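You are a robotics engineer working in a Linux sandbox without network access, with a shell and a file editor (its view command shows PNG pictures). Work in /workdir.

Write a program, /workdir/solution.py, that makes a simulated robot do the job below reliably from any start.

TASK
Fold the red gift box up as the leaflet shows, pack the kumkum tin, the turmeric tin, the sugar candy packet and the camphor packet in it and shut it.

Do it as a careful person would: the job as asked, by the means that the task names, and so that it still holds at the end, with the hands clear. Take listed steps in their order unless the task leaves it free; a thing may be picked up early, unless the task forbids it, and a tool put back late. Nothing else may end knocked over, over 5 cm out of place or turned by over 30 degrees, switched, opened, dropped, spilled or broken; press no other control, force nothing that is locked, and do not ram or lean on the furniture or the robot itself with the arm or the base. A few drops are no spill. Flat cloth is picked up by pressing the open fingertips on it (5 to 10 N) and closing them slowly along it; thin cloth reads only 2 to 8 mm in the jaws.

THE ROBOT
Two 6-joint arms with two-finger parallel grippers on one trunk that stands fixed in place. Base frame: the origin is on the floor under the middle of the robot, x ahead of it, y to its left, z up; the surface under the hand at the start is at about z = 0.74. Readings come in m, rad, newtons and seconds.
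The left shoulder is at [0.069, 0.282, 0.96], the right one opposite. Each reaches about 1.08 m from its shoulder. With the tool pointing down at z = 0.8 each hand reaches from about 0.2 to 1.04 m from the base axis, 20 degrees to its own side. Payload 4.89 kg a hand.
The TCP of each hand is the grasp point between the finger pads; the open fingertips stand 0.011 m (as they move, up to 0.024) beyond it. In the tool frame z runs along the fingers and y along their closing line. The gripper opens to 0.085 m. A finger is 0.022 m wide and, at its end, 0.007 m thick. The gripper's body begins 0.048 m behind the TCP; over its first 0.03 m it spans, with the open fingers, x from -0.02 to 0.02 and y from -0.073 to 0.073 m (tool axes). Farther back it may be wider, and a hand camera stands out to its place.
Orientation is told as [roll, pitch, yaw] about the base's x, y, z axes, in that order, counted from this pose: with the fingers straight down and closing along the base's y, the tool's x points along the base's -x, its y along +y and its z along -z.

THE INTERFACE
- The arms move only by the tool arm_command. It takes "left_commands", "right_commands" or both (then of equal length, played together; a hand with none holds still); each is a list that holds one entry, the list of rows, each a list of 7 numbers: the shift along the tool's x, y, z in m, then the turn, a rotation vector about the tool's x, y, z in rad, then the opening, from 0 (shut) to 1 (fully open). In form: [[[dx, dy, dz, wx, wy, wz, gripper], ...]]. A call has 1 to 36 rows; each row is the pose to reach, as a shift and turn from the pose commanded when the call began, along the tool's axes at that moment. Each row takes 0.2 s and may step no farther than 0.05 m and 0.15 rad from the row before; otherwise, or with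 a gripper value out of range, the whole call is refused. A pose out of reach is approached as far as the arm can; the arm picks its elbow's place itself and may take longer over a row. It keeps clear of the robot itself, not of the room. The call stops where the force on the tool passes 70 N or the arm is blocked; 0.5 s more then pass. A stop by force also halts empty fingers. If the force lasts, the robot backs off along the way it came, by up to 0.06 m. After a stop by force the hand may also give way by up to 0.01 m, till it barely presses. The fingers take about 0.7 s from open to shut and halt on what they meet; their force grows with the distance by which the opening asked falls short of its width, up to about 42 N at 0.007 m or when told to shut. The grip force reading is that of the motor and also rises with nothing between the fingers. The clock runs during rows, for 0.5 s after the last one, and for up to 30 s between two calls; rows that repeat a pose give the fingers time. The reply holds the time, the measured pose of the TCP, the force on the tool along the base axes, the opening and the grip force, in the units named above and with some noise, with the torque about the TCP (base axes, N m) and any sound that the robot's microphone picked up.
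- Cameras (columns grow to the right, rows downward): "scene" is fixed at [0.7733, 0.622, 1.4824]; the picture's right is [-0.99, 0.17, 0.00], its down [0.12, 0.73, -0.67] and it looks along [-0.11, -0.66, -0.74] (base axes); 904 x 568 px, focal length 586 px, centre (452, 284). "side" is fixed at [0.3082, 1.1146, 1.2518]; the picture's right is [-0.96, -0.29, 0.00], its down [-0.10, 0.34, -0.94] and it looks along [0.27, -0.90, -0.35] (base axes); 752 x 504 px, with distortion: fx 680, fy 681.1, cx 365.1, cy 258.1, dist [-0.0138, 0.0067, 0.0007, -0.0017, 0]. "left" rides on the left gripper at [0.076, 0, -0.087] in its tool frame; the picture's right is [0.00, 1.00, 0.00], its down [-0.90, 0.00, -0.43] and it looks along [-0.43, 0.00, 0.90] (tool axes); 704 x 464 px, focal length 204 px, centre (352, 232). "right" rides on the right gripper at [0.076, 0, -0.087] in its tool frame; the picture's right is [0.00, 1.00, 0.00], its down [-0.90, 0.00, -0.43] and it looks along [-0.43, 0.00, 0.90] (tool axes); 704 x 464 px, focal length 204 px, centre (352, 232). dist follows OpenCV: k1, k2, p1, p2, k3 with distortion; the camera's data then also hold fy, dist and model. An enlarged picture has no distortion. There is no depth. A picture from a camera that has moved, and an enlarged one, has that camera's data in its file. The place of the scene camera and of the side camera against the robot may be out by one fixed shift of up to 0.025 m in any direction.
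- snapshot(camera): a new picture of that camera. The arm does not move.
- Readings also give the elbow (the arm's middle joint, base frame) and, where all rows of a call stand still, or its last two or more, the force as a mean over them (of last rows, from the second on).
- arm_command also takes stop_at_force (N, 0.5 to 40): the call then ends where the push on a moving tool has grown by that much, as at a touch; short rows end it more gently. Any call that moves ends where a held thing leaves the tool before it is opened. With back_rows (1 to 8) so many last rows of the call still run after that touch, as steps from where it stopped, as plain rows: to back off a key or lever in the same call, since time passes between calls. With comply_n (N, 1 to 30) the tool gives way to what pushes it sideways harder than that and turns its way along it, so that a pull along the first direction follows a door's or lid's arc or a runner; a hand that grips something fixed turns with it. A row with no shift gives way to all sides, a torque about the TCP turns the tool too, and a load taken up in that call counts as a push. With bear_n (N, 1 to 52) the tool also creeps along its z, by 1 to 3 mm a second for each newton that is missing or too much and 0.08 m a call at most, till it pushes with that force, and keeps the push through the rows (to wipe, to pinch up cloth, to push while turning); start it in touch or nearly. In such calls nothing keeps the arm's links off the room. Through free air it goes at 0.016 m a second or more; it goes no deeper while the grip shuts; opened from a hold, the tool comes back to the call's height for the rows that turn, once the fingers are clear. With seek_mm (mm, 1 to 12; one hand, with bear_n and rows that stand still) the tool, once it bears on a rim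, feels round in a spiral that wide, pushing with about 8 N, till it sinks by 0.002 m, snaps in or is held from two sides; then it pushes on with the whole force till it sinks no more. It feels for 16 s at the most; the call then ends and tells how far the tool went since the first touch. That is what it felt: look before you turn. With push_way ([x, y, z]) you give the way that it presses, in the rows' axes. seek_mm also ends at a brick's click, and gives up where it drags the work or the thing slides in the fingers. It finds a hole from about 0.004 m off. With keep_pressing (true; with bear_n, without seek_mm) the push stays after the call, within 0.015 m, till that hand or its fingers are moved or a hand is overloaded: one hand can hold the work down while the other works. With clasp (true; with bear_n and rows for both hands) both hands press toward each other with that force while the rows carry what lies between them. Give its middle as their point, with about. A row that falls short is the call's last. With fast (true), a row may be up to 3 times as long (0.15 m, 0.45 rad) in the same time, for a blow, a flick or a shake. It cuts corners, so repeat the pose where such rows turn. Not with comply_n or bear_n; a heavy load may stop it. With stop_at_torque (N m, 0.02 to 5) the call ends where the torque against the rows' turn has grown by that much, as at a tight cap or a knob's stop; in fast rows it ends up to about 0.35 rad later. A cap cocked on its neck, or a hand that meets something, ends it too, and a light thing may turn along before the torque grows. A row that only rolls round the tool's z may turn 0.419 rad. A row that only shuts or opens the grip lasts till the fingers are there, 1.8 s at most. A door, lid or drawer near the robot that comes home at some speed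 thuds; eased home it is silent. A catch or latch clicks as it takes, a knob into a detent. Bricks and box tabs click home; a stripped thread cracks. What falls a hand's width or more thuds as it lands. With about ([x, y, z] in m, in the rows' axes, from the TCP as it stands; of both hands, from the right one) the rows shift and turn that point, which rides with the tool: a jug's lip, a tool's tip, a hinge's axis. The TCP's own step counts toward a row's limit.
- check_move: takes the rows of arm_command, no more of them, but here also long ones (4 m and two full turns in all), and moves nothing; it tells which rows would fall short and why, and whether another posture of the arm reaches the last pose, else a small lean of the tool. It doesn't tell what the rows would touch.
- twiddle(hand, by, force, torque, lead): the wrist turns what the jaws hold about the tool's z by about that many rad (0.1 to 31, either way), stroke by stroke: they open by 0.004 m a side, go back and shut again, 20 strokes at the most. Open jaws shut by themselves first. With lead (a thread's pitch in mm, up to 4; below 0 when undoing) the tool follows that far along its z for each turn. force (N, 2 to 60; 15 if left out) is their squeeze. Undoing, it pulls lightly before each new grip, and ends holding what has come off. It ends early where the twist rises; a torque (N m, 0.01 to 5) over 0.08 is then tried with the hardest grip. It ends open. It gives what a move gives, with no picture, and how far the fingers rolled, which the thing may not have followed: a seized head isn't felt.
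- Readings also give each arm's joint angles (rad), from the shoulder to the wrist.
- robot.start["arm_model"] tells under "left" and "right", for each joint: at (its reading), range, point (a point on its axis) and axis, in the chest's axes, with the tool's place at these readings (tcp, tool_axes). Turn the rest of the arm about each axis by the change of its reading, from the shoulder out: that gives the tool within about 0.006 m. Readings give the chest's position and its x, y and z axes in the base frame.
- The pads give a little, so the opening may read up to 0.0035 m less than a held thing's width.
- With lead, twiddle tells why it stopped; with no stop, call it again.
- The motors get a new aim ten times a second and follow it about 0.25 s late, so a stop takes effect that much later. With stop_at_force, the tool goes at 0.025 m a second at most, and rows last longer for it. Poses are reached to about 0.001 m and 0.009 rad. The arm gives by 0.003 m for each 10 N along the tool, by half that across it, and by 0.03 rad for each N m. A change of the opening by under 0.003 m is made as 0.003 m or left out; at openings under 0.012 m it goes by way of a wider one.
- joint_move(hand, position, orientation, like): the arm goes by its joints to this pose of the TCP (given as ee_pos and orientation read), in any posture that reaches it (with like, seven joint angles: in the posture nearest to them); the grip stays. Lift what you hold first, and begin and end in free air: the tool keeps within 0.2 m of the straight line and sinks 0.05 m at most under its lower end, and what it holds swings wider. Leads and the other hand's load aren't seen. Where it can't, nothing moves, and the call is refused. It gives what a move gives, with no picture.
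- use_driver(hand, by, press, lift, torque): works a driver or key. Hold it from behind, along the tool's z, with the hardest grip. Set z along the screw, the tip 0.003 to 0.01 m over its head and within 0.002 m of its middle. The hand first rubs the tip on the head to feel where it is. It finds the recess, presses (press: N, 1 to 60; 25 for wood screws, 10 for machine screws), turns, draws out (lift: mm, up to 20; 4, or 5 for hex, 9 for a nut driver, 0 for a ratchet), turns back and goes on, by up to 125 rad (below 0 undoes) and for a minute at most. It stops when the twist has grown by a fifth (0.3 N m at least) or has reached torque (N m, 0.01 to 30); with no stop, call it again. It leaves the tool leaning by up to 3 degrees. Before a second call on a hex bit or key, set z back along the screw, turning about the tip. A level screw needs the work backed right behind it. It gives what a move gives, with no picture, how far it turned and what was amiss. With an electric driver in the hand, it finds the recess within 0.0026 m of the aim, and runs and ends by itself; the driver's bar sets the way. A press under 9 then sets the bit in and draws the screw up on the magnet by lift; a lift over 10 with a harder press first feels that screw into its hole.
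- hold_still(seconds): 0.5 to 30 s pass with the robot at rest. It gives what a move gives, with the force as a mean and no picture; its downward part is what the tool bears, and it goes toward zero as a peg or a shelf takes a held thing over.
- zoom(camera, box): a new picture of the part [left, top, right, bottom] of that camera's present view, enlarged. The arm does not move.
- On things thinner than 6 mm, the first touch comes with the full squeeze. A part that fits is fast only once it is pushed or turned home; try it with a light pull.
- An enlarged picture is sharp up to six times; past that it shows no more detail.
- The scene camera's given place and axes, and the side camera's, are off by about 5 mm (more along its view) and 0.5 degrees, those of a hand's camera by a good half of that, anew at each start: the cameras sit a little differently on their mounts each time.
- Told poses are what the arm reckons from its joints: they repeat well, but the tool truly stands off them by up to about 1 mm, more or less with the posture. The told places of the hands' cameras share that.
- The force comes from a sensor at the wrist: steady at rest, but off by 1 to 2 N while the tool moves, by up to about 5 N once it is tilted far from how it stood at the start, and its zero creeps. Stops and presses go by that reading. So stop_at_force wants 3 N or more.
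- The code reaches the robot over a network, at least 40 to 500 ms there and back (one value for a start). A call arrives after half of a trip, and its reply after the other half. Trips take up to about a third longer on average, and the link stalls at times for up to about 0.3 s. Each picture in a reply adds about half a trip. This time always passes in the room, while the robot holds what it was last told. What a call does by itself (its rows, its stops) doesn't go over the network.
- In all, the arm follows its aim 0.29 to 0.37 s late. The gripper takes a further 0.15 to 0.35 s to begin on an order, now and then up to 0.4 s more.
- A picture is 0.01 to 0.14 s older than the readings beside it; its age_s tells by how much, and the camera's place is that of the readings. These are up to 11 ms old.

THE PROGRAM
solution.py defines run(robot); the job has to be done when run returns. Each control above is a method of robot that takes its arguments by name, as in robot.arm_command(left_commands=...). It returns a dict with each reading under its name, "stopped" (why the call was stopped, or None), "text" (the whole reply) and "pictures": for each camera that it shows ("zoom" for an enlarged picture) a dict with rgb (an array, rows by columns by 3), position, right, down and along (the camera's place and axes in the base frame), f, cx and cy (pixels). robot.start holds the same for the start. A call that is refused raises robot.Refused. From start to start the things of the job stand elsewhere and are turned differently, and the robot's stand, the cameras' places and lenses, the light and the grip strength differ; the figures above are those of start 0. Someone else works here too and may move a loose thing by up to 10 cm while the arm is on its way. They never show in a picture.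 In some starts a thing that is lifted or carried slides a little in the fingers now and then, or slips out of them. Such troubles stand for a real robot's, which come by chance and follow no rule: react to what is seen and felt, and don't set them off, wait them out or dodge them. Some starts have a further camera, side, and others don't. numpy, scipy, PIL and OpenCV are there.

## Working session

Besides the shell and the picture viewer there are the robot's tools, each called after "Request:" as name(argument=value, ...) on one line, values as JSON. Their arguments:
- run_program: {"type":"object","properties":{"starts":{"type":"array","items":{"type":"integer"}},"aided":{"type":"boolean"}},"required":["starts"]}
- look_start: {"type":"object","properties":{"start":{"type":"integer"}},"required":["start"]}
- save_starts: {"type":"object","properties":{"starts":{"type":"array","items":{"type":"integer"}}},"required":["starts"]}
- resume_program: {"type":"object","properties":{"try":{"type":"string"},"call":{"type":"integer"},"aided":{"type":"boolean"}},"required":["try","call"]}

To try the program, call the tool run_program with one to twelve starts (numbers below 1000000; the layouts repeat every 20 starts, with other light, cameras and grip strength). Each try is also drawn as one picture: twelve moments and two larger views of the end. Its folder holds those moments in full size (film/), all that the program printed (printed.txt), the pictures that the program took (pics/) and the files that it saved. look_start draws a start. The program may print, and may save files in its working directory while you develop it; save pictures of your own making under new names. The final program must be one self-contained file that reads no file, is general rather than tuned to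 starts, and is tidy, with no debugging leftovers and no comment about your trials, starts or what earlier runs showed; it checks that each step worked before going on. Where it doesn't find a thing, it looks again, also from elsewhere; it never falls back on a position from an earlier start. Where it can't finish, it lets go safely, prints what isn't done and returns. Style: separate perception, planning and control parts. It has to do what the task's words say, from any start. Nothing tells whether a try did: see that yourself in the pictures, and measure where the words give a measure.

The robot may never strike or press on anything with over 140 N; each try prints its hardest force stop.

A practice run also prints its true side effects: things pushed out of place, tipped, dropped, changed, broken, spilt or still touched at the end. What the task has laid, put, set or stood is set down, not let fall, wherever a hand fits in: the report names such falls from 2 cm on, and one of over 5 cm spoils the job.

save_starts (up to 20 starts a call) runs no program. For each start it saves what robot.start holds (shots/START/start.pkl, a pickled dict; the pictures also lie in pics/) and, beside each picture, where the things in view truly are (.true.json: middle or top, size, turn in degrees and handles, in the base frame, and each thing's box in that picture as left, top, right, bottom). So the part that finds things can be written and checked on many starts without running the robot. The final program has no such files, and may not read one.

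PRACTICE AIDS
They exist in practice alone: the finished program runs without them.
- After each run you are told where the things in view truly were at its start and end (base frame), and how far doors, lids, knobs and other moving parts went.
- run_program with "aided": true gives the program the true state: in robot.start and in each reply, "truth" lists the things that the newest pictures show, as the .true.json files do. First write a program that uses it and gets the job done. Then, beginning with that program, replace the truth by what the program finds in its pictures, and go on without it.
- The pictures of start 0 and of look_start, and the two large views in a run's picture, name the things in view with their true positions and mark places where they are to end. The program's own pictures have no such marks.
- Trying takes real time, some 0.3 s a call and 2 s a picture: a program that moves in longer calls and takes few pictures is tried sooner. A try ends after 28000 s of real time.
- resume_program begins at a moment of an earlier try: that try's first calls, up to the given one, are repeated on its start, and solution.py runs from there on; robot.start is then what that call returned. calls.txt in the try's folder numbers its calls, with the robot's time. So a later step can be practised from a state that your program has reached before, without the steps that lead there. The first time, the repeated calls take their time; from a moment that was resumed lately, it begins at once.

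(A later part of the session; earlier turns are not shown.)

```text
truly, at the end (base frame, m): red gift box middle [0.534, 0.039, 0.741], turned -90.0 degrees; kumkum tin middle [0.51, 0.044, 0.755], turned 156.0 degrees; red gift box inside top [0.538, 0.039, 0.743], turned -90.0 degrees; turmeric tin middle [0.557, 0.043, 0.755], turned -111.0 degrees; sugar candy packet middle [0.529, -0.012, 0.755], turned 0.0 degrees; camphor packet middle [0.528, 0.095, 0.754], turned 178.0 degrees; red gift box left wall top middle [0.534, 0.129, 0.797], turned to 90.1 degrees (shut 90.0, open 0.0); red gift box right wall top middle [0.533, -0.052, 0.797], turned to 87.9 degrees (shut 90.0, open 0.0); red gift box left front ear middle [0.502, 0.129, 0.768], turned to 89.5 degrees (shut 90.0, open 0.0); red gift box right front ear middle [0.501, -0.051, 0.768], turned to 89.5 degrees (shut 90.0, open 0.0); red gift box left outer wall middle [0.534, 0.132, 0.769], turned to 89.5 degrees (shut 90.0, open 0.0); red gift box right outer wall middle [0.533, -0.055, 0.769], turned to 89.5 degrees (shut 90.0, open 0.0); red gift box left lid wing middle [0.534, 0.121, 0.775], turned to 90.2 degrees (shut 90.0, open 0.0); red gift box right lid wing middle [0.533, -0.044, 0.775], turned to 89.4 degrees (shut 90.0, open 0.0); red gift box left inner wall middle [0.534, 0.125, 0.769], turned to 89.2 degrees (shut 90.0, open 0.0); red gift box right inner wall middle [0.533, -0.048, 0.77], turned to 91.4 degrees (shut 90.0, open 0.0)
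truly, parts that move: red gift box left inner wall turns from 90 (shut) to 0 (open) degrees: 0 at the start, 0 to 109.9 on the way, 89.2 at the end; red gift box left back ear turns from 90 (shut) to 0 (open) degrees: 0 at the start, -73 to 153.9 on the way, 89.5 at the end; red gift box left wall top turns from 90 (shut) to 0 (open) degrees: 0 at the start, 0 to 99.2 on the way, 90.1 at the end; red gift box left lid wing turns from 90 (shut) to 0 (open) degrees: 0 at the start, 0 to 157.6 on the way, 90.2 at the end; red gift box right inner wall turns from 90 (shut) to 0 (open) degrees: 0 at the start, 0 to 110.6 on the way, 91.4 at the end; red gift box right front ear turns from 90 (shut) to 0 (open) degrees: -0 at the start, -70.8 to 156.5 on the way, 89.5 at the end; red gift box right wall top turns from 90 (shut) to 0 (open) degrees: 0 at the start, 0 to 99.1 on the way, 87.9 at the end; red gift box left outer wall turns from 90 (shut) to 0 (open) degrees: -0 at the start, -0.2 to 90.4 on the way, 89.5 at the end
The box is folded, packed and shut.

start 90: the program ran to its end; ended at 719 s after 370 calls; force stops 0; side effects: none; picture: runs/068_start90/film.png
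truly, at the start (base frame, m): red gift box middle [0.66, 0.077, 0.741], turned -151.0 degrees; kumkum tin middle [0.749, 0.295, 0.752], turned -158.0 degrees; red gift box inside top [0.662, 0.074, 0.743], turned -151.0 degrees; turmeric tin middle [0.639, 0.334, 0.752], turned 95.0 degrees; sugar candy packet middle [0.713, -0.246, 0.752], turned 35.0 degrees; camphor packet middle [0.584, -0.183, 0.751], turned -28.0 degrees; red gift box right lid wing middle [0.651, -0.119, 0.741], turned to 0.0 degrees (shut 90.0, open 0.0); red gift box right back ear middle [0.599, -0.05, 0.741], turned to 0.0 degrees (shut 90.0, open 0.0); red gift box left front ear middle [0.722, 0.205, 0.741], turned to -0.0 degrees (shut 90.0, open 0.0); red gift box lid middle [0.74, -0.069, 0.741], turned to -0.0 degrees (shut 90.0, open 0.0); red gift box front wall middle [0.62, 0.151, 0.741], turned to 0.0 degrees (shut 90.0, open 0.0); red gift box tuck flap middle [0.777, -0.138, 0.741], turned to -0.0 degrees (shut 90.0, open 0.0); red gift box right inner wall middle [0.5, -0.01, 0.741], turned to 0.0 degrees (shut 90.0, open 0.0); red gift box right wall top middle [0.527, 0.005, 0.741], turned to 0.0 degrees (shut 90.0, open 0.0); red gift box right outer wall middle [0.554, 0.02, 0.741], turned to -0.0 degrees (shut 90.0, open 0.0); red gift box back wall middle [0.7, 0.003, 0.741], turned to -0.0 degrees (shut 90.0, open 0.0)
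truly, at the end (base frame, m): red gift box middle [0.568, 0.035, 0.741], turned -90.0 degrees; kumkum tin middle [0.546, 0.04, 0.755], turned -149.0 degrees; red gift box inside top [0.572, 0.035, 0.743], turned -90.0 degrees; turmeric tin middle [0.593, 0.041, 0.755], turned 104.0 degrees; sugar candy packet middle [0.564, -0.015, 0.755], turned 0.0 degrees; camphor packet middle [0.561, 0.091, 0.754], turned 2.0 degrees; red gift box right wall top middle [0.568, -0.055, 0.797], turned to 86.5 degrees (shut 90.0, open 0.0); red gift box left wall top middle [0.568, 0.125, 0.797], turned to 89.9 degrees (shut 90.0, open 0.0); red gift box right front ear middle [0.536, -0.055, 0.768], turned to 89.5 degrees (shut 90.0, open 0.0); red gift box right outer wall middle [0.568, -0.059, 0.769], turned to 89.5 degrees (shut 90.0, open 0.0); red gift box left front ear middle [0.536, 0.125, 0.768], turned to 89.5 degrees (shut 90.0, open 0.0); red gift box right lid wing middle [0.567, -0.047, 0.776], turned to 90.3 degrees (shut 90.0, open 0.0); red gift box left outer wall middle [0.568, 0.128, 0.769], turned to 89.5 degrees (shut 90.0, open 0.0); red gift box left lid wing middle [0.568, 0.117, 0.776], turned to 89.7 degrees (shut 90.0, open 0.0); red gift box right inner wall middle [0.568, -0.052, 0.77], turned to 92.7 degrees (shut 90.0, open 0.0); red gift box left inner wall middle [0.568, 0.121, 0.77], turned to 89.3 degrees (shut 90.0, open 0.0)
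truly, parts that move: red gift box right lid wing turns from 90 (shut) to 0 (open) degrees: 0 at the start, 0 to 157.3 on the way, 90.3 at the end; red gift box right back ear turns from 90 (shut) to 0 (open) degrees: 0 at the start, -72.2 to 154.1 on the way, 89.5 at the end; red gift box left front ear turns from 90 (shut) to 0 (open) degrees: -0 at the start, -69.3 to 155.3 on the way, 89.5 at the end; red gift box lid turns from 90 (shut) to 0 (open) degrees: -0 at the start, -9.4 to 89.6 on the way, 89.6 at the end; red gift box front wall turns from 90 (shut) to 0 (open) degrees: 0 at the start, 0 to 158.1 on the way, 89.3 at the end; red gift box tuck flap turns from 90 (shut) to 0 (open) degrees: -0 at the start, -0 to 101.7 on the way, 89.9 at the end; red gift box right inner wall turns from 90 (shut) to 0 (open) degrees: 0 at the start, 0 to 109.5 on the way, 92.7 at the end; red gift box right wall top turns from 90 (shut) to 0 (open) degrees: 0 at the start, 0 to 99.2 on the way, 86.5 at the end
The box is folded, packed and shut.

start 91: the program ran to its end; ended at 656 s after 366 calls; force stops 1, the hardest at 70 N; side effects: none; picture: runs/068_start91/film.png
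truly, at the start (base frame, m): red gift box middle [0.54, -0.006, 0.741], turned 135.0 degrees; kumkum tin middle [0.467, 0.316, 0.752], turned -155.0 degrees; red gift box inside top [0.537, -0.009, 0.743], turned 135.0 degrees; turmeric tin middle [0.551, 0.373, 0.752], turned 35.0 degrees; sugar candy packet middle [0.62, -0.304, 0.752], turned 62.0 degrees; camphor packet middle [0.529, -0.323, 0.751], turned 92.0 degrees; red gift box left inner wall middle [0.668, -0.136, 0.741], turned to 0.0 degrees (shut 90.0, open 0.0); red gift box left back ear middle [0.561, -0.146, 0.741], turned to 0.0 degrees (shut 90.0, open 0.0); red gift box left wall top middle [0.646, -0.115, 0.741], turned to 0.0 degrees (shut 90.0, open 0.0); red gift box left lid wing middle [0.492, -0.197, 0.741], turned to 0.0 degrees (shut 90.0, open 0.0); red gift box left outer wall middle [0.625, -0.093, 0.741], turned to -0.0 degrees (shut 90.0, open 0.0); red gift box left front ear middle [0.679, -0.03, 0.741], turned to -0.0 degrees (shut 90.0, open 0.0); red gift box back wall middle [0.48, -0.066, 0.741], turned to -0.0 degrees (shut 90.0, open 0.0); red gift box lid middle [0.421, -0.123, 0.741], turned to -0.0 degrees (shut 90.0, open 0.0); red gift box right front ear middle [0.518, 0.133, 0.741], turned to -0.0 degrees (shut 90.0, open 0.0); red gift box tuck flap middle [0.365, -0.179, 0.741], turned to -0.0 degrees (shut 90.0, open 0.0)
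truly, at the end (base frame, m): red gift box middle [0.533, -0.001, 0.741], turned -90.0 degrees; kumkum tin middle [0.511, 0.005, 0.755], turned -139.0 degrees; red gift box inside top [0.537, -0.001, 0.743], turned -90.0 degrees; turmeric tin middle [0.558, 0.005, 0.755], turned 39.0 degrees; sugar candy packet middle [0.53, -0.051, 0.755], turned 0.0 degrees; camphor packet middle [0.528, 0.055, 0.754], turned -180.0 degrees; red gift box right wall top middle [0.533, -0.091, 0.797], turned to 88.8 degrees (shut 90.0, open 0.0); red gift box left wall top middle [0.534, 0.09, 0.797], turned to 85.4 degrees (shut 90.0, open 0.0); red gift box right front ear middle [0.501, -0.091, 0.768], turned to 89.5 degrees (shut 90.0, open 0.0); red gift box left front ear middle [0.502, 0.09, 0.768], turned to 89.5 degrees (shut 90.0, open 0.0); red gift box right outer wall middle [0.533, -0.094, 0.769], turned to 89.5 degrees (shut 90.0, open 0.0); red gift box left outer wall middle [0.534, 0.093, 0.769], turned to 89.5 degrees (shut 90.0, open 0.0); red gift box right lid wing middle [0.533, -0.083, 0.775], turned to 89.9 degrees (shut 90.0, open 0.0); red gift box left lid wing middle [0.534, 0.081, 0.775], turned to 90.4 degrees (shut 90.0, open 0.0); red gift box right inner wall middle [0.533, -0.087, 0.77], turned to 90.4 degrees (shut 90.0, open 0.0); red gift box left inner wall middle [0.534, 0.086, 0.77], turned to 93.8 degrees (shut 90.0, open 0.0)
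truly, parts that move: red gift box left inner wall turns from 90 (shut) to 0 (open) degrees: 0 at the start, 0 to 110.8 on the way, 93.8 at the end; red gift box left back ear turns from 90 (shut) to 0 (open) degrees: 0 at the start, -68.8 to 157.1 on the way, 89.5 at the end; red gift box left wall top turns from 90 (shut) to 0 (open) degrees: 0 at the start, 0 to 99 on the way, 85.4 at the end; red gift box left lid wing turns from 90 (shut) to 0 (open) degrees: 0 at the start, 0 to 158.6 on the way, 90.4 at the end; red gift box left outer wall turns from 90 (shut) to 0 (open) degrees: -0 at the start, -0.2 to 90.4 on the way, 89.5 at the end; red gift box left front ear turns from 90 (shut) to 0 (open) degrees: -0 at the start, -70.7 to 153.4 on the way, 89.5 at the end; red gift box back wall turns from 90 (shut) to 0 (open) degrees: -0 at the start, -0 to 159.6 on the way, 91 at the end; red gift box lid turns from 90 (shut) to 0 (open) degrees: -0 at the start, -7.9 to 90.7 on the way, 90.7 at the end
The box is folded, packed and shut.

start 92: the program ran to its end; ended at 814 s after 406 calls; force stops 0; side effects: none; picture: runs/068_start92/film.png
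truly, at the start (base frame, m): red gift box middle [0.714, 0.033, 0.741], turned 64.0 degrees; kumkum tin middle [0.961, 0.236, 0.752], turned -112.0 degrees; red gift box inside top [0.71, 0.035, 0.743], turned 64.0 degrees; turmeric tin middle [0.683, 0.284, 0.752], turned -8.0 degrees; sugar candy packet middle [0.879, -0.391, 0.752], turned -152.0 degrees; camphor packet middle [0.653, -0.37, 0.751], turned 19.0 degrees; red gift box left inner wall middle [0.633, -0.13, 0.741], turned to 0.0 degrees (shut 90.0, open 0.0); red gift box left wall top middle [0.646, -0.103, 0.741], turned to 0.0 degrees (shut 90.0, open 0.0); red gift box left outer wall middle [0.66, -0.075, 0.741], turned to -0.0 degrees (shut 90.0, open 0.0); red gift box left back ear middle [0.589, -0.033, 0.741], turned to 0.0 degrees (shut 90.0, open 0.0); red gift box left front ear middle [0.737, -0.106, 0.741], turned to -0.0 degrees (shut 90.0, open 0.0); red gift box left lid wing middle [0.518, 0.016, 0.741], turned to 0.0 degrees (shut 90.0, open 0.0); red gift box right lid wing middle [0.608, 0.199, 0.741], turned to 0.0 degrees (shut 90.0, open 0.0); red gift box right back ear middle [0.69, 0.173, 0.741], turned to 0.0 degrees (shut 90.0, open 0.0); red gift box back wall middle [0.638, 0.071, 0.741], turned to -0.0 degrees (shut 90.0, open 0.0); red gift box front wall middle [0.789, -0.004, 0.741], turned to 0.0 degrees (shut 90.0, open 0.0)
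truly, at the end (base frame, m): red gift box middle [0.616, 0.001, 0.741], turned -90.0 degrees; kumkum tin middle [0.594, 0.005, 0.755], turned -101.0 degrees; red gift box inside top [0.62, 0.001, 0.743], turned -90.0 degrees; turmeric tin middle [0.641, 0.006, 0.755], turned 10.0 degrees; sugar candy packet middle [0.61, -0.05, 0.755], turned 179.0 degrees; camphor packet middle [0.609, 0.057, 0.754], turned 0.0 degrees; red gift box left lid wing middle [0.652, 0.084, 0.852], turned to 88.8 degrees (shut 90.0, open 0.0); red gift box left wall top middle [0.616, 0.092, 0.797], turned to 89.1 degrees (shut 90.0, open 0.0); red gift box left front ear middle [0.584, 0.092, 0.768], turned to 89.5 degrees (shut 90.0, open 0.0); red gift box left outer wall middle [0.616, 0.095, 0.769], turned to 89.5 degrees (shut 90.0, open 0.0); red gift box left inner wall middle [0.616, 0.088, 0.77], turned to 90.2 degrees (shut 90.0, open 0.0); red gift box right lid wing middle [0.652, -0.081, 0.852], turned to 89.1 degrees (shut 90.0, open 0.0); red gift box left back ear middle [0.648, 0.092, 0.768], turned to 89.5 degrees (shut 90.0, open 0.0); red gift box tuck flap middle [0.653, 0.002, 0.922], turned to 47.4 degrees (shut 90.0, open 0.0); red gift box right wall top middle [0.616, -0.089, 0.796], turned to 91.9 degrees (shut 90.0, open 0.0); red gift box lid middle [0.672, 0.002, 0.851], turned to 1.3 degrees (shut 90.0, open 0.0)
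truly, parts that move: red gift box left inner wall turns from 90 (shut) to 0 (open) degrees: 0 at the start, 0 to 108.5 on the way, 90.2 at the end; red gift box left wall top turns from 90 (shut) to 0 (open) degrees: 0 at the start, 0 to 98.8 on the way, 89.1 at the end; red gift box left outer wall turns from 90 (shut) to 0 (open) degrees: -0 at the start, -0.1 to 90.4 on the way, 89.5 at the end; red gift box left back ear turns from 90 (shut) to 0 (open) degrees: 0 at the start, -70.2 to 153.5 on the way, 89.5 at the end; red gift box left front ear turns from 90 (shut) to 0 (open) degrees: -0 at the start, -68 to 159.1 on the way, 89.5 at the end; red gift box left lid wing turns from 90 (shut) to 0 (open) degrees: 0 at the start, 0 to 155.3 on the way, 88.8 at the end; red gift box right lid wing turns from 90 (shut) to 0 (open) degrees: 0 at the start, 0 to 155.8 on the way, 89.1 at the end; red gift box right back ear turns from 90 (shut) to 0 (open) degrees: 0 at the start, -70.2 to 152.8 on the way, 89.5 at the end
Trying to shut the lid: right hand out of reach, approached as far as the arm can: row 13 (row 13: joint 3 at its end (1 is at the shoulder); short by 0.007 m and 0.035 rad).
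Trying to shut the lid: right hand out of reach, approached as far as the arm can: row 13 (row 13: joint 3 at its end (1 is at the shoulder); short by 0.006 m and 0.035 rad).
Trying to shut the lid: right hand out of reach, approached as far as the arm can: row 13 (row 13: joint 3 at its end (1 is at the shoulder); short by 0.005 m and 0.035 rad).
Trying to shut the lid: right hand out of reach, approached as far as the arm can: row 13 (row 13: joint 3 at its end (1 is at the shoulder); short by 0.006 m and 0.035 rad).
Not done: shut the lid.

start 93: the program ran to its end; ended at 697 s after 394 calls; force stops 0; side effects: none; picture: runs/068_start93/film.png
truly, at the start (base frame, m): red gift box middle [0.538, 0.118, 0.741], turned -161.0 degrees; kumkum tin middle [0.475, 0.274, 0.752], turned -17.0 degrees; red gift box inside top [0.539, 0.114, 0.743], turned -161.0 degrees; turmeric tin middle [0.572, 0.322, 0.752], turned -70.0 degrees; sugar candy packet middle [0.722, -0.313, 0.752], turned 34.0 degrees; camphor packet middle [0.738, -0.204, 0.751], turned 64.0 degrees; red gift box tuck flap middle [0.618, -0.113, 0.741], turned to -0.0 degrees (shut 90.0, open 0.0); red gift box right lid wing middle [0.497, -0.074, 0.741], turned to 0.0 degrees (shut 90.0, open 0.0); red gift box left front ear middle [0.619, 0.234, 0.741], turned to -0.0 degrees (shut 90.0, open 0.0); red gift box lid middle [0.593, -0.039, 0.741], turned to -0.0 degrees (shut 90.0, open 0.0); red gift box left wall top middle [0.682, 0.168, 0.741], turned to 0.0 degrees (shut 90.0, open 0.0); red gift box left inner wall middle [0.71, 0.178, 0.741], turned to 0.0 degrees (shut 90.0, open 0.0); red gift box left outer wall middle [0.652, 0.158, 0.741], turned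 to -0.0 degrees (shut 90.0, open 0.0); red gift box right back ear middle [0.457, 0.002, 0.741], turned to 0.0 degrees (shut 90.0, open 0.0); red gift box back wall middle [0.566, 0.039, 0.741], turned to -0.0 degrees (shut 90.0, open 0.0); red gift box front wall middle [0.511, 0.197, 0.741], turned to 0.0 degrees (shut 90.0, open 0.0)
truly, at the end (base frame, m): red gift box middle [0.534, 0.035, 0.741], turned -89.0 degrees; kumkum tin middle [0.51, 0.04, 0.755], turned 1.0 degrees; red gift box inside top [0.538, 0.035, 0.743], turned -89.0 degrees; turmeric tin middle [0.559, 0.04, 0.755], turned -61.0 degrees; sugar candy packet middle [0.528, -0.016, 0.755], turned -2.0 degrees; camphor packet middle [0.526, 0.091, 0.754], turned 4.0 degrees; red gift box right wall top middle [0.535, -0.055, 0.797], turned to 90.0 degrees (shut 90.0, open 0.0); red gift box left wall top middle [0.532, 0.125, 0.797], turned to 87.1 degrees (shut 90.0, open 0.0); red gift box right front ear middle [0.503, -0.056, 0.768], turned to 89.5 degrees (shut 90.0, open 0.0); red gift box left front ear middle [0.501, 0.125, 0.768], turned to 89.5 degrees (shut 90.0, open 0.0); red gift box right outer wall middle [0.535, -0.059, 0.769], turned to 89.5 degrees (shut 90.0, open 0.0); red gift box left outer wall middle [0.532, 0.129, 0.769], turned to 89.5 degrees (shut 90.0, open 0.0); red gift box right lid wing middle [0.535, -0.046, 0.775], turned to 91.9 degrees (shut 90.0, open 0.0); red gift box left lid wing middle [0.532, 0.117, 0.775], turned to 89.9 degrees (shut 90.0, open 0.0); red gift box right inner wall middle [0.535, -0.051, 0.769], turned to 89.2 degrees (shut 90.0, open 0.0); red gift box left inner wall middle [0.533, 0.121, 0.77], turned to 92.2 degrees (shut 90.0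, open 0.0)
truly, parts that move: red gift box tuck flap turns from 90 (shut) to 0 (open) degrees: -0 at the start, -0 to 107.5 on the way, 89.5 at the end; red gift box right lid wing turns from 90 (shut) to 0 (open) degrees: 0 at the start, 0 to 158.9 on the way, 91.9 at the end; red gift box left front ear turns from 90 (shut) to 0 (open) degrees: -0 at the start, -70.4 to 156.1 on the way, 89.5 at the end; red gift box lid turns from 90 (shut) to 0 (open) degrees: -0 at the start, -8.6 to 90 on the way, 90 at the end; red gift box left wall top turns from 90 (shut) to 0 (open) degrees: 0 at the start, 0 to 99 on the way, 87.1 at the end; red gift box left inner wall turns from 90 (shut) to 0 (open) degrees: 0 at the start, -0.1 to 111.2 on the way, 92.2 at the end; red gift box left outer wall turns from 90 (shut) to 0 (open) degrees: -0 at the start, -0.1 to 90.4 on the way, 89.5 at the end; red gift box right back ear turns from 90 (shut) to 0 (open) degrees: 0 at the start, -68.5 to 156.5 on the way, 89.5 at the end
Trying to fold and lock the left side: the tabs didn't click.
The box is folded, packed and shut.

start 94: the program ran to its end; ended at 661 s after 381 calls; force stops 0; side effects: none; picture: runs/068_start94/film.png
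truly, at the start (base frame, m): red gift box middle [0.729, -0.043, 0.741], turned 20.0 degrees; kumkum tin middle [0.661, 0.29, 0.752], turned 125.0 degrees; red gift box inside top [0.727, -0.039, 0.743], turned 20.0 degrees; turmeric tin middle [0.777, 0.315, 0.752], turned 101.0 degrees; sugar candy packet middle [0.547, -0.241, 0.752], turned -17.0 degrees; camphor packet middle [0.788, -0.197, 0.751], turned 111.0 degrees; red gift box left front ear middle [0.649, -0.159, 0.741], turned to -0.0 degrees (shut 90.0, open 0.0); red gift box left inner wall middle [0.557, -0.104, 0.741], turned to 0.0 degrees (shut 90.0, open 0.0); red gift box left wall top middle [0.586, -0.094, 0.741], turned to 0.0 degrees (shut 90.0, open 0.0); red gift box left outer wall middle [0.615, -0.084, 0.741], turned to -0.0 degrees (shut 90.0, open 0.0); red gift box front wall middle [0.757, -0.122, 0.741], turned to 0.0 degrees (shut 90.0, open 0.0); red gift box left back ear middle [0.593, -0.004, 0.741], turned to 0.0 degrees (shut 90.0, open 0.0); red gift box left lid wing middle [0.576, 0.08, 0.741], turned to 0.0 degrees (shut 90.0, open 0.0); red gift box tuck flap middle [0.646, 0.188, 0.741], turned to -0.0 degrees (shut 90.0, open 0.0); red gift box lid middle [0.672, 0.114, 0.741], turned to -0.0 degrees (shut 90.0, open 0.0); red gift box back wall middle [0.7, 0.036, 0.741], turned to -0.0 degrees (shut 90.0, open 0.0)
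truly, at the end (base frame, m): red gift box middle [0.571, -0.001, 0.741], turned -90.0 degrees; kumkum tin middle [0.547, 0.005, 0.755], turned 140.0 degrees; red gift box inside top [0.575, -0.001, 0.743], turned -90.0 degrees; turmeric tin middle [0.594, 0.005, 0.755], turned 114.0 degrees; sugar candy packet middle [0.568, -0.052, 0.755], turned 0.0 degrees; camphor packet middle [0.564, 0.057, 0.754], turned 1.0 degrees; red gift box right wall top middle [0.571, -0.091, 0.797], turned to 87.0 degrees (shut 90.0, open 0.0); red gift box left wall top middle [0.57, 0.089, 0.797], turned to 86.9 degrees (shut 90.0, open 0.0); red gift box right front ear middle [0.539, -0.091, 0.768], turned to 89.5 degrees (shut 90.0, open 0.0); red gift box left front ear middle [0.538, 0.089, 0.768], turned to 89.5 degrees (shut 90.0, open 0.0); red gift box right outer wall middle [0.571, -0.094, 0.769], turned to 89.5 degrees (shut 90.0, open 0.0); red gift box right lid wing middle [0.571, -0.083, 0.775], turned to 89.1 degrees (shut 90.0, open 0.0); red gift box left outer wall middle [0.57, 0.093, 0.769], turned to 89.5 degrees (shut 90.0, open 0.0); red gift box left lid wing middle [0.57, 0.081, 0.775], turned to 88.8 degrees (shut 90.0, open 0.0); red gift box right inner wall middle [0.571, -0.087, 0.77], turned to 92.3 degrees (shut 90.0, open 0.0); red gift box left inner wall middle [0.57, 0.085, 0.77], turned to 92.4 degrees (shut 90.0, open 0.0)
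truly, parts that move: red gift box left front ear turns from 90 (shut) to 0 (open) degrees: -0 at the start, -68.5 to 154.6 on the way, 89.5 at the end; red gift box left inner wall turns from 90 (shut) to 0 (open) degrees: 0 at the start, 0 to 111.4 on the way, 92.4 at the end; red gift box left wall top turns from 90 (shut) to 0 (open) degrees: 0 at the start, 0 to 98.8 on the way, 86.9 at the end; red gift box left outer wall turns from 90 (shut) to 0 (open) degrees: -0 at the start, -0.1 to 90.4 on the way, 89.5 at the end; red gift box front wall turns from 90 (shut) to 0 (open) degrees: 0 at the start, -0.4 to 157.8 on the way, 89.4 at the end; red gift box left back ear turns from 90 (shut) to 0 (open) degrees: 0 at the start, -67.2 to 152.1 on the way, 89.5 at the end; red gift box left lid wing turns from 90 (shut) to 0 (open) degrees: 0 at the start, 0 to 155 on the way, 88.8 at the end; red gift box tuck flap turns from 90 (shut) to 0 (open) degrees: -0 at the start, -0 to 104.8 on the way, 89.5 at the end
The box is folded, packed and shut.

start 95: the program ran to its end; ended at 633 s after 362 calls; force stops 0; side effects: none; picture: runs/068_start95/film.png
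truly, at the start (base frame, m): red gift box middle [0.702, 0.04, 0.741], turned -54.0 degrees; kumkum tin middle [0.559, 0.298, 0.752], turned -15.0 degrees; red gift box inside top [0.705, 0.042, 0.743], turned -54.0 degrees; turmeric tin middle [0.781, 0.326, 0.752], turned -21.0 degrees; sugar candy packet middle [0.696, -0.355, 0.752], turned 157.0 degrees; camphor packet middle [0.543, -0.178, 0.751], turned 25.0 degrees; red gift box left back ear middle [0.702, 0.181, 0.741], turned to 0.0 degrees (shut 90.0, open 0.0); red gift box left inner wall middle [0.596, 0.188, 0.741], turned to 0.0 degrees (shut 90.0, open 0.0); red gift box left wall top middle [0.613, 0.163, 0.741], turned to 0.0 degrees (shut 90.0, open 0.0); red gift box left lid wing middle [0.779, 0.22, 0.741], turned to 0.0 degrees (shut 90.0, open 0.0); red gift box left outer wall middle [0.631, 0.138, 0.741], turned to -0.0 degrees (shut 90.0, open 0.0); red gift box left front ear middle [0.568, 0.085, 0.741], turned to -0.0 degrees (shut 90.0, open 0.0); red gift box back wall middle [0.77, 0.088, 0.741], turned to -0.0 degrees (shut 90.0, open 0.0); red gift box lid middle [0.837, 0.136, 0.741], turned to -0.0 degrees (shut 90.0, open 0.0); red gift box right front ear middle [0.701, -0.102, 0.741], turned to -0.0 degrees (shut 90.0, open 0.0); red gift box tuck flap middle [0.901, 0.182, 0.741], turned to -0.0 degrees (shut 90.0, open 0.0)
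truly, at the end (base frame, m): red gift box middle [0.571, -0.002, 0.741], turned -90.0 degrees; kumkum tin middle [0.547, 0.003, 0.755], turned -7.0 degrees; red gift box inside top [0.575, -0.002, 0.743], turned -90.0 degrees; turmeric tin middle [0.594, 0.004, 0.755], turned -13.0 degrees; sugar candy packet middle [0.568, -0.053, 0.755], turned -180.0 degrees; camphor packet middle [0.565, 0.055, 0.754], turned -2.0 degrees; red gift box left wall top middle [0.571, 0.088, 0.796], turned to 90.8 degrees (shut 90.0, open 0.0); red gift box right wall top middle [0.572, -0.092, 0.797], turned to 90.2 degrees (shut 90.0, open 0.0); red gift box right front ear middle [0.54, -0.093, 0.768], turned to 89.5 degrees (shut 90.0, open 0.0); red gift box left front ear middle [0.539, 0.088, 0.768], turned to 89.5 degrees (shut 90.0, open 0.0); red gift box left outer wall middle [0.571, 0.091, 0.769], turned to 89.5 degrees (shut 90.0, open 0.0); red gift box right outer wall middle [0.572, -0.096, 0.769], turned to 89.5 degrees (shut 90.0, open 0.0); red gift box left lid wing middle [0.57, 0.08, 0.775], turned to 90.0 degrees (shut 90.0, open 0.0); red gift box right lid wing middle [0.572, -0.084, 0.775], turned to 90.2 degrees (shut 90.0, open 0.0); red gift box left inner wall middle [0.571, 0.084, 0.769], turned to 88.4 degrees (shut 90.0, open 0.0); red gift box right inner wall middle [0.572, -0.089, 0.769], turned to 89.1 degrees (shut 90.0, open 0.0)
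truly, parts that move: red gift box left back ear turns from 90 (shut) to 0 (open) degrees: 0 at the start, -71 to 154.6 on the way, 89.5 at the end; red gift box left inner wall turns from 90 (shut) to 0 (open) degrees: 0 at the start, 0 to 109.8 on the way, 88.4 at the end; red gift box left wall top turns from 90 (shut) to 0 (open) degrees: 0 at the start, 0 to 99.2 on the way, 90.8 at the end; red gift box left lid wing turns from 90 (shut) to 0 (open) degrees: 0 at the start, 0 to 157.7 on the way, 90 at the end; red gift box left outer wall turns from 90 (shut) to 0 (open) degrees: -0 at the start, -0.1 to 90.4 on the way, 89.5 at the end; red gift box left front ear turns from 90 (shut) to 0 (open) degrees: -0 at the start, -68.3 to 155.3 on the way, 89.5 at the end; red gift box back wall turns from 90 (shut) to 0 (open) degrees: -0 at the start, -0 to 160.2 on the way, 91.1 at the end; red gift box lid turns from 90 (shut) to 0 (open) degrees: -0 at the start, -8.7 to 90.1 on the way, 90.1 at the end
The box is folded, packed and shut.
```

```bash
cd /workdir; ls; md5sum solution.py; wc -l dev/*.py; cat dev/mk.sh; cat dev/final.sh; cat tmp/fromfinal.py; grep -n "def shut_lid" -A110 dev/job.py
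```

```text
__pycache__
dev
dev_048
dev_051
dev_053
dev_061
dev_067
final_056.py
old
pics
runs
shots
solution.py
start0
tmp
0c6f58e181b8ff76100b76ab46b21a25  solution.py
   219 dev/core.py
    59 dev/dbg.py
    27 dev/e1.py
    24 dev/e2.py
    16 dev/e3.py
    17 dev/e4.py
    18 dev/e5.py
    32 dev/f1.py
     9 dev/f10.py
    22 dev/f11.py
    19 dev/f12.py
    22 dev/f13.py
    18 dev/f14.py
    16 dev/f15.py
    27 dev/f2.py
    15 dev/f3.py
    27 dev/f4.py
    33 dev/f4b.py
    12 dev/f5.py
    10 dev/f6.py
    38 dev/f7.py
     9 dev/f8.py
     5 dev/f9.py
    17 dev/g1.py
    12 dev/g2.py
   101 dev/geo.py
    15 dev/h1.py
   607 dev/job.py
   105 dev/lib.py
    11 dev/p2.py
     8 dev/p3.py
    21 dev/paths.py
   278 dev/plan.py
    17 dev/rect.py
    86 dev/run.py
   450 dev/see.py
    30 dev/steps.py
  2452 total
#!/bin/bash
# [R=try:call] [L=last step] [N=call really resumed at] [X=code run after restoring] dev/mk.sh
cd /workdir; python3 - "$R" "$L" "$C" "$N" "$X" > tmp/res.py <<'PY'
import sys, json, glob, os
r, l, c, at, x = sys.argv[1:6]; o = {'cheat': 1} if c else {}
if l: o['last'] = int(l)
if x: o['x'] = x
if r:
    t, n = r.split(':'); o['n'] = int(at or n); o['job'] = json.load(open(glob.glob(f'runs/{t}*/saves.json')[0]))[n]
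print('RESUME =', o)
PY
cat tmp/res.py dev/core.py dev/see.py dev/plan.py dev/job.py dev/dbg.py dev/run.py > solution.py; python3 -m py_compile solution.py; cut -c1-60 tmp/res.py
#!/bin/bash
cd /workdir; cat dev/core.py dev/see.py dev/plan.py dev/job.py > solution.py; python3 -m py_compile solution.py; wc -l solution.py; md5sum solution.py
"""state for resuming a final run: python3 tmp/fromfinal.py RUN CALL STEP -> writes runs/RUN/saves.json"""
import sys,glob,pickle,json,os,base64
for f in ('core','see','plan'): exec(open(f'/workdir/dev/{f}.py').read())
d='runs/'+sys.argv[1]; n=sys.argv[2]; step=int(sys.argv[3])
F=[f for f in sorted(glob.glob(d+'/pics/*.json')) if 'true' not in f and not os.path.basename(f).startswith('000') and ('left' in f or 'right' in f)]
V=[]
for f in F[:10]:
    j=json.load(open(f)); V.append(View('left' if 'left' in f else 'right',{**j,'rgb':np.ascontiguousarray(cv2.imread(f[:-4]+'png')[...,::-1])}))
k=next(i for i,v in enumerate(V) if v.place[2]<TABLE+380)
E=Eyes(None); box=E.find_blank(V[k-4:k]); table=E.table(V[k-4:k],box); E.find_blank(V[k-4:k+2]); print(k,box,table)
p=d+'/saves.json'; S=json.load(open(p)) if os.path.exists(p) else {}
S[n]=base64.b64encode(pickle.dumps((step,None,None,None,tuple(table),None,E.mounts))).decode(); json.dump(S,open(p,'w'))
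575:    def shut_lid(self):
576-        self.hold("left", HOLD_RIM_WIDE)
577-        rise = 180 - self.box["back"] - self.box["lid"]
578-        if rise > 25:
579-            over = fork_key(rise, 55, 31, 3, 10)
580-            self.approach("right", over.but(z=255), over.moved(z=30))
581-            if self.go("right", over, *[fork_key(min(rise, pose[0]), *pose[1:]) for pose in (
582-                    (87, 80, 31, 10, 6), (82, 95, 30, 20, 2), (65, 106, 28, 28), (45, 118, 28, 33), (32, 122, 28, 35),
583-                    (24, 120, 28, 35), (20, 113, 28, 35), (16, 106, 25, 35))], step=6, stop_at_force=15):
584-                raise Setback("the flap doesn't go in")
585-        press = Key(-25, -36, 84, 0, 0, -10, 42, 0, -21)
586-        if rise <= 25:
587-            self.approach("right", press.but(z=130))
588-        self.go("right", press, press, press.but(z=56), stop_at_force=15)
589-        if self.felt("right")[2] > 61:
590-            raise Setback("the lid doesn't go down")
591-        self.arms.wait(3)
592-        self.go("right", press.but(z=64), press.but(z=120), step=15)
593-        self.release()
594-        self.expect({"lid": 90, "flap": 90}, 10)
595-
596-
597-def run(robot):
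598-    job = Job(robot)
599-    steps = job.steps()
600-    for index, step in enumerate(steps):
601-        trouble = job.attempt(step)
602-        if trouble:
603-            with contextlib.suppress(Setback, robot.Refused):
604-                job.retreat()
605-            print("Not done:", "; ".join(step.name for step in steps[index:]) + ".")
606-            return
607-    print("The box is folded, packed and shut.")
```

```bash
cd /workdir; ls runs/068_start92; cat runs/068_start92/printed.txt | tail -30; tail -40 runs/068_start92/calls.txt | cut -c1-200
```

```text
calls.txt
film
film.png
pics
printed.txt
solution.py
Trying to shut the lid: right hand out of reach, approached as far as the arm can: row 13 (row 13: joint 3 at its end (1 is at the shoulder); short by 0.007 m and 0.035 rad).
Trying to shut the lid: right hand out of reach, approached as far as the arm can: row 13 (row 13: joint 3 at its end (1 is at the shoulder); short by 0.006 m and 0.035 rad).
Trying to shut the lid: right hand out of reach, approached as far as the arm can: row 13 (row 13: joint 3 at its end (1 is at the shoulder); short by 0.005 m and 0.035 rad).
Trying to shut the lid: right hand out of reach, approached as far as the arm can: row 13 (row 13: joint 3 at its end (1 is at the shoulder); short by 0.006 m and 0.035 rad).
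Not done: shut the lid.
367 733.4 s arm_command
368 734.9 s arm_command
369 736.2 s arm_command
370 739.6 s arm_command
371 741.3 s arm_command
372 741.6 s snapshot
373 742.1 s snapshot
374 745.8 s arm_command
375 747.4 s arm_command
376 747.7 s snapshot
377 749.2 s arm_command
378 751.5 s arm_command
379 755.2 s arm_command
380 757.2 s arm_command
381 760.5 s arm_command
382 764.3 s arm_command
383 766.0 s arm_command
384 766.4 s snapshot
385 766.8 s snapshot
386 770.6 s arm_command
387 772.1 s arm_command
388 772.4 s snapshot
389 774.0 s arm_command
390 776.3 s arm_command
391 780.1 s arm_command
392 782.0 s arm_command
393 785.5 s arm_command
394 789.3 s arm_command
395 791.0 s arm_command
396 791.4 s snapshot
397 791.9 s snapshot
398 795.6 s arm_command
399 797.1 s arm_command
400 797.4 s snapshot
401 799.0 s arm_command
402 800.7 s arm_command
403 804.4 s arm_command
404 806.3 s arm_command
405 809.7 s arm_command
406 813.4 s arm_command
```

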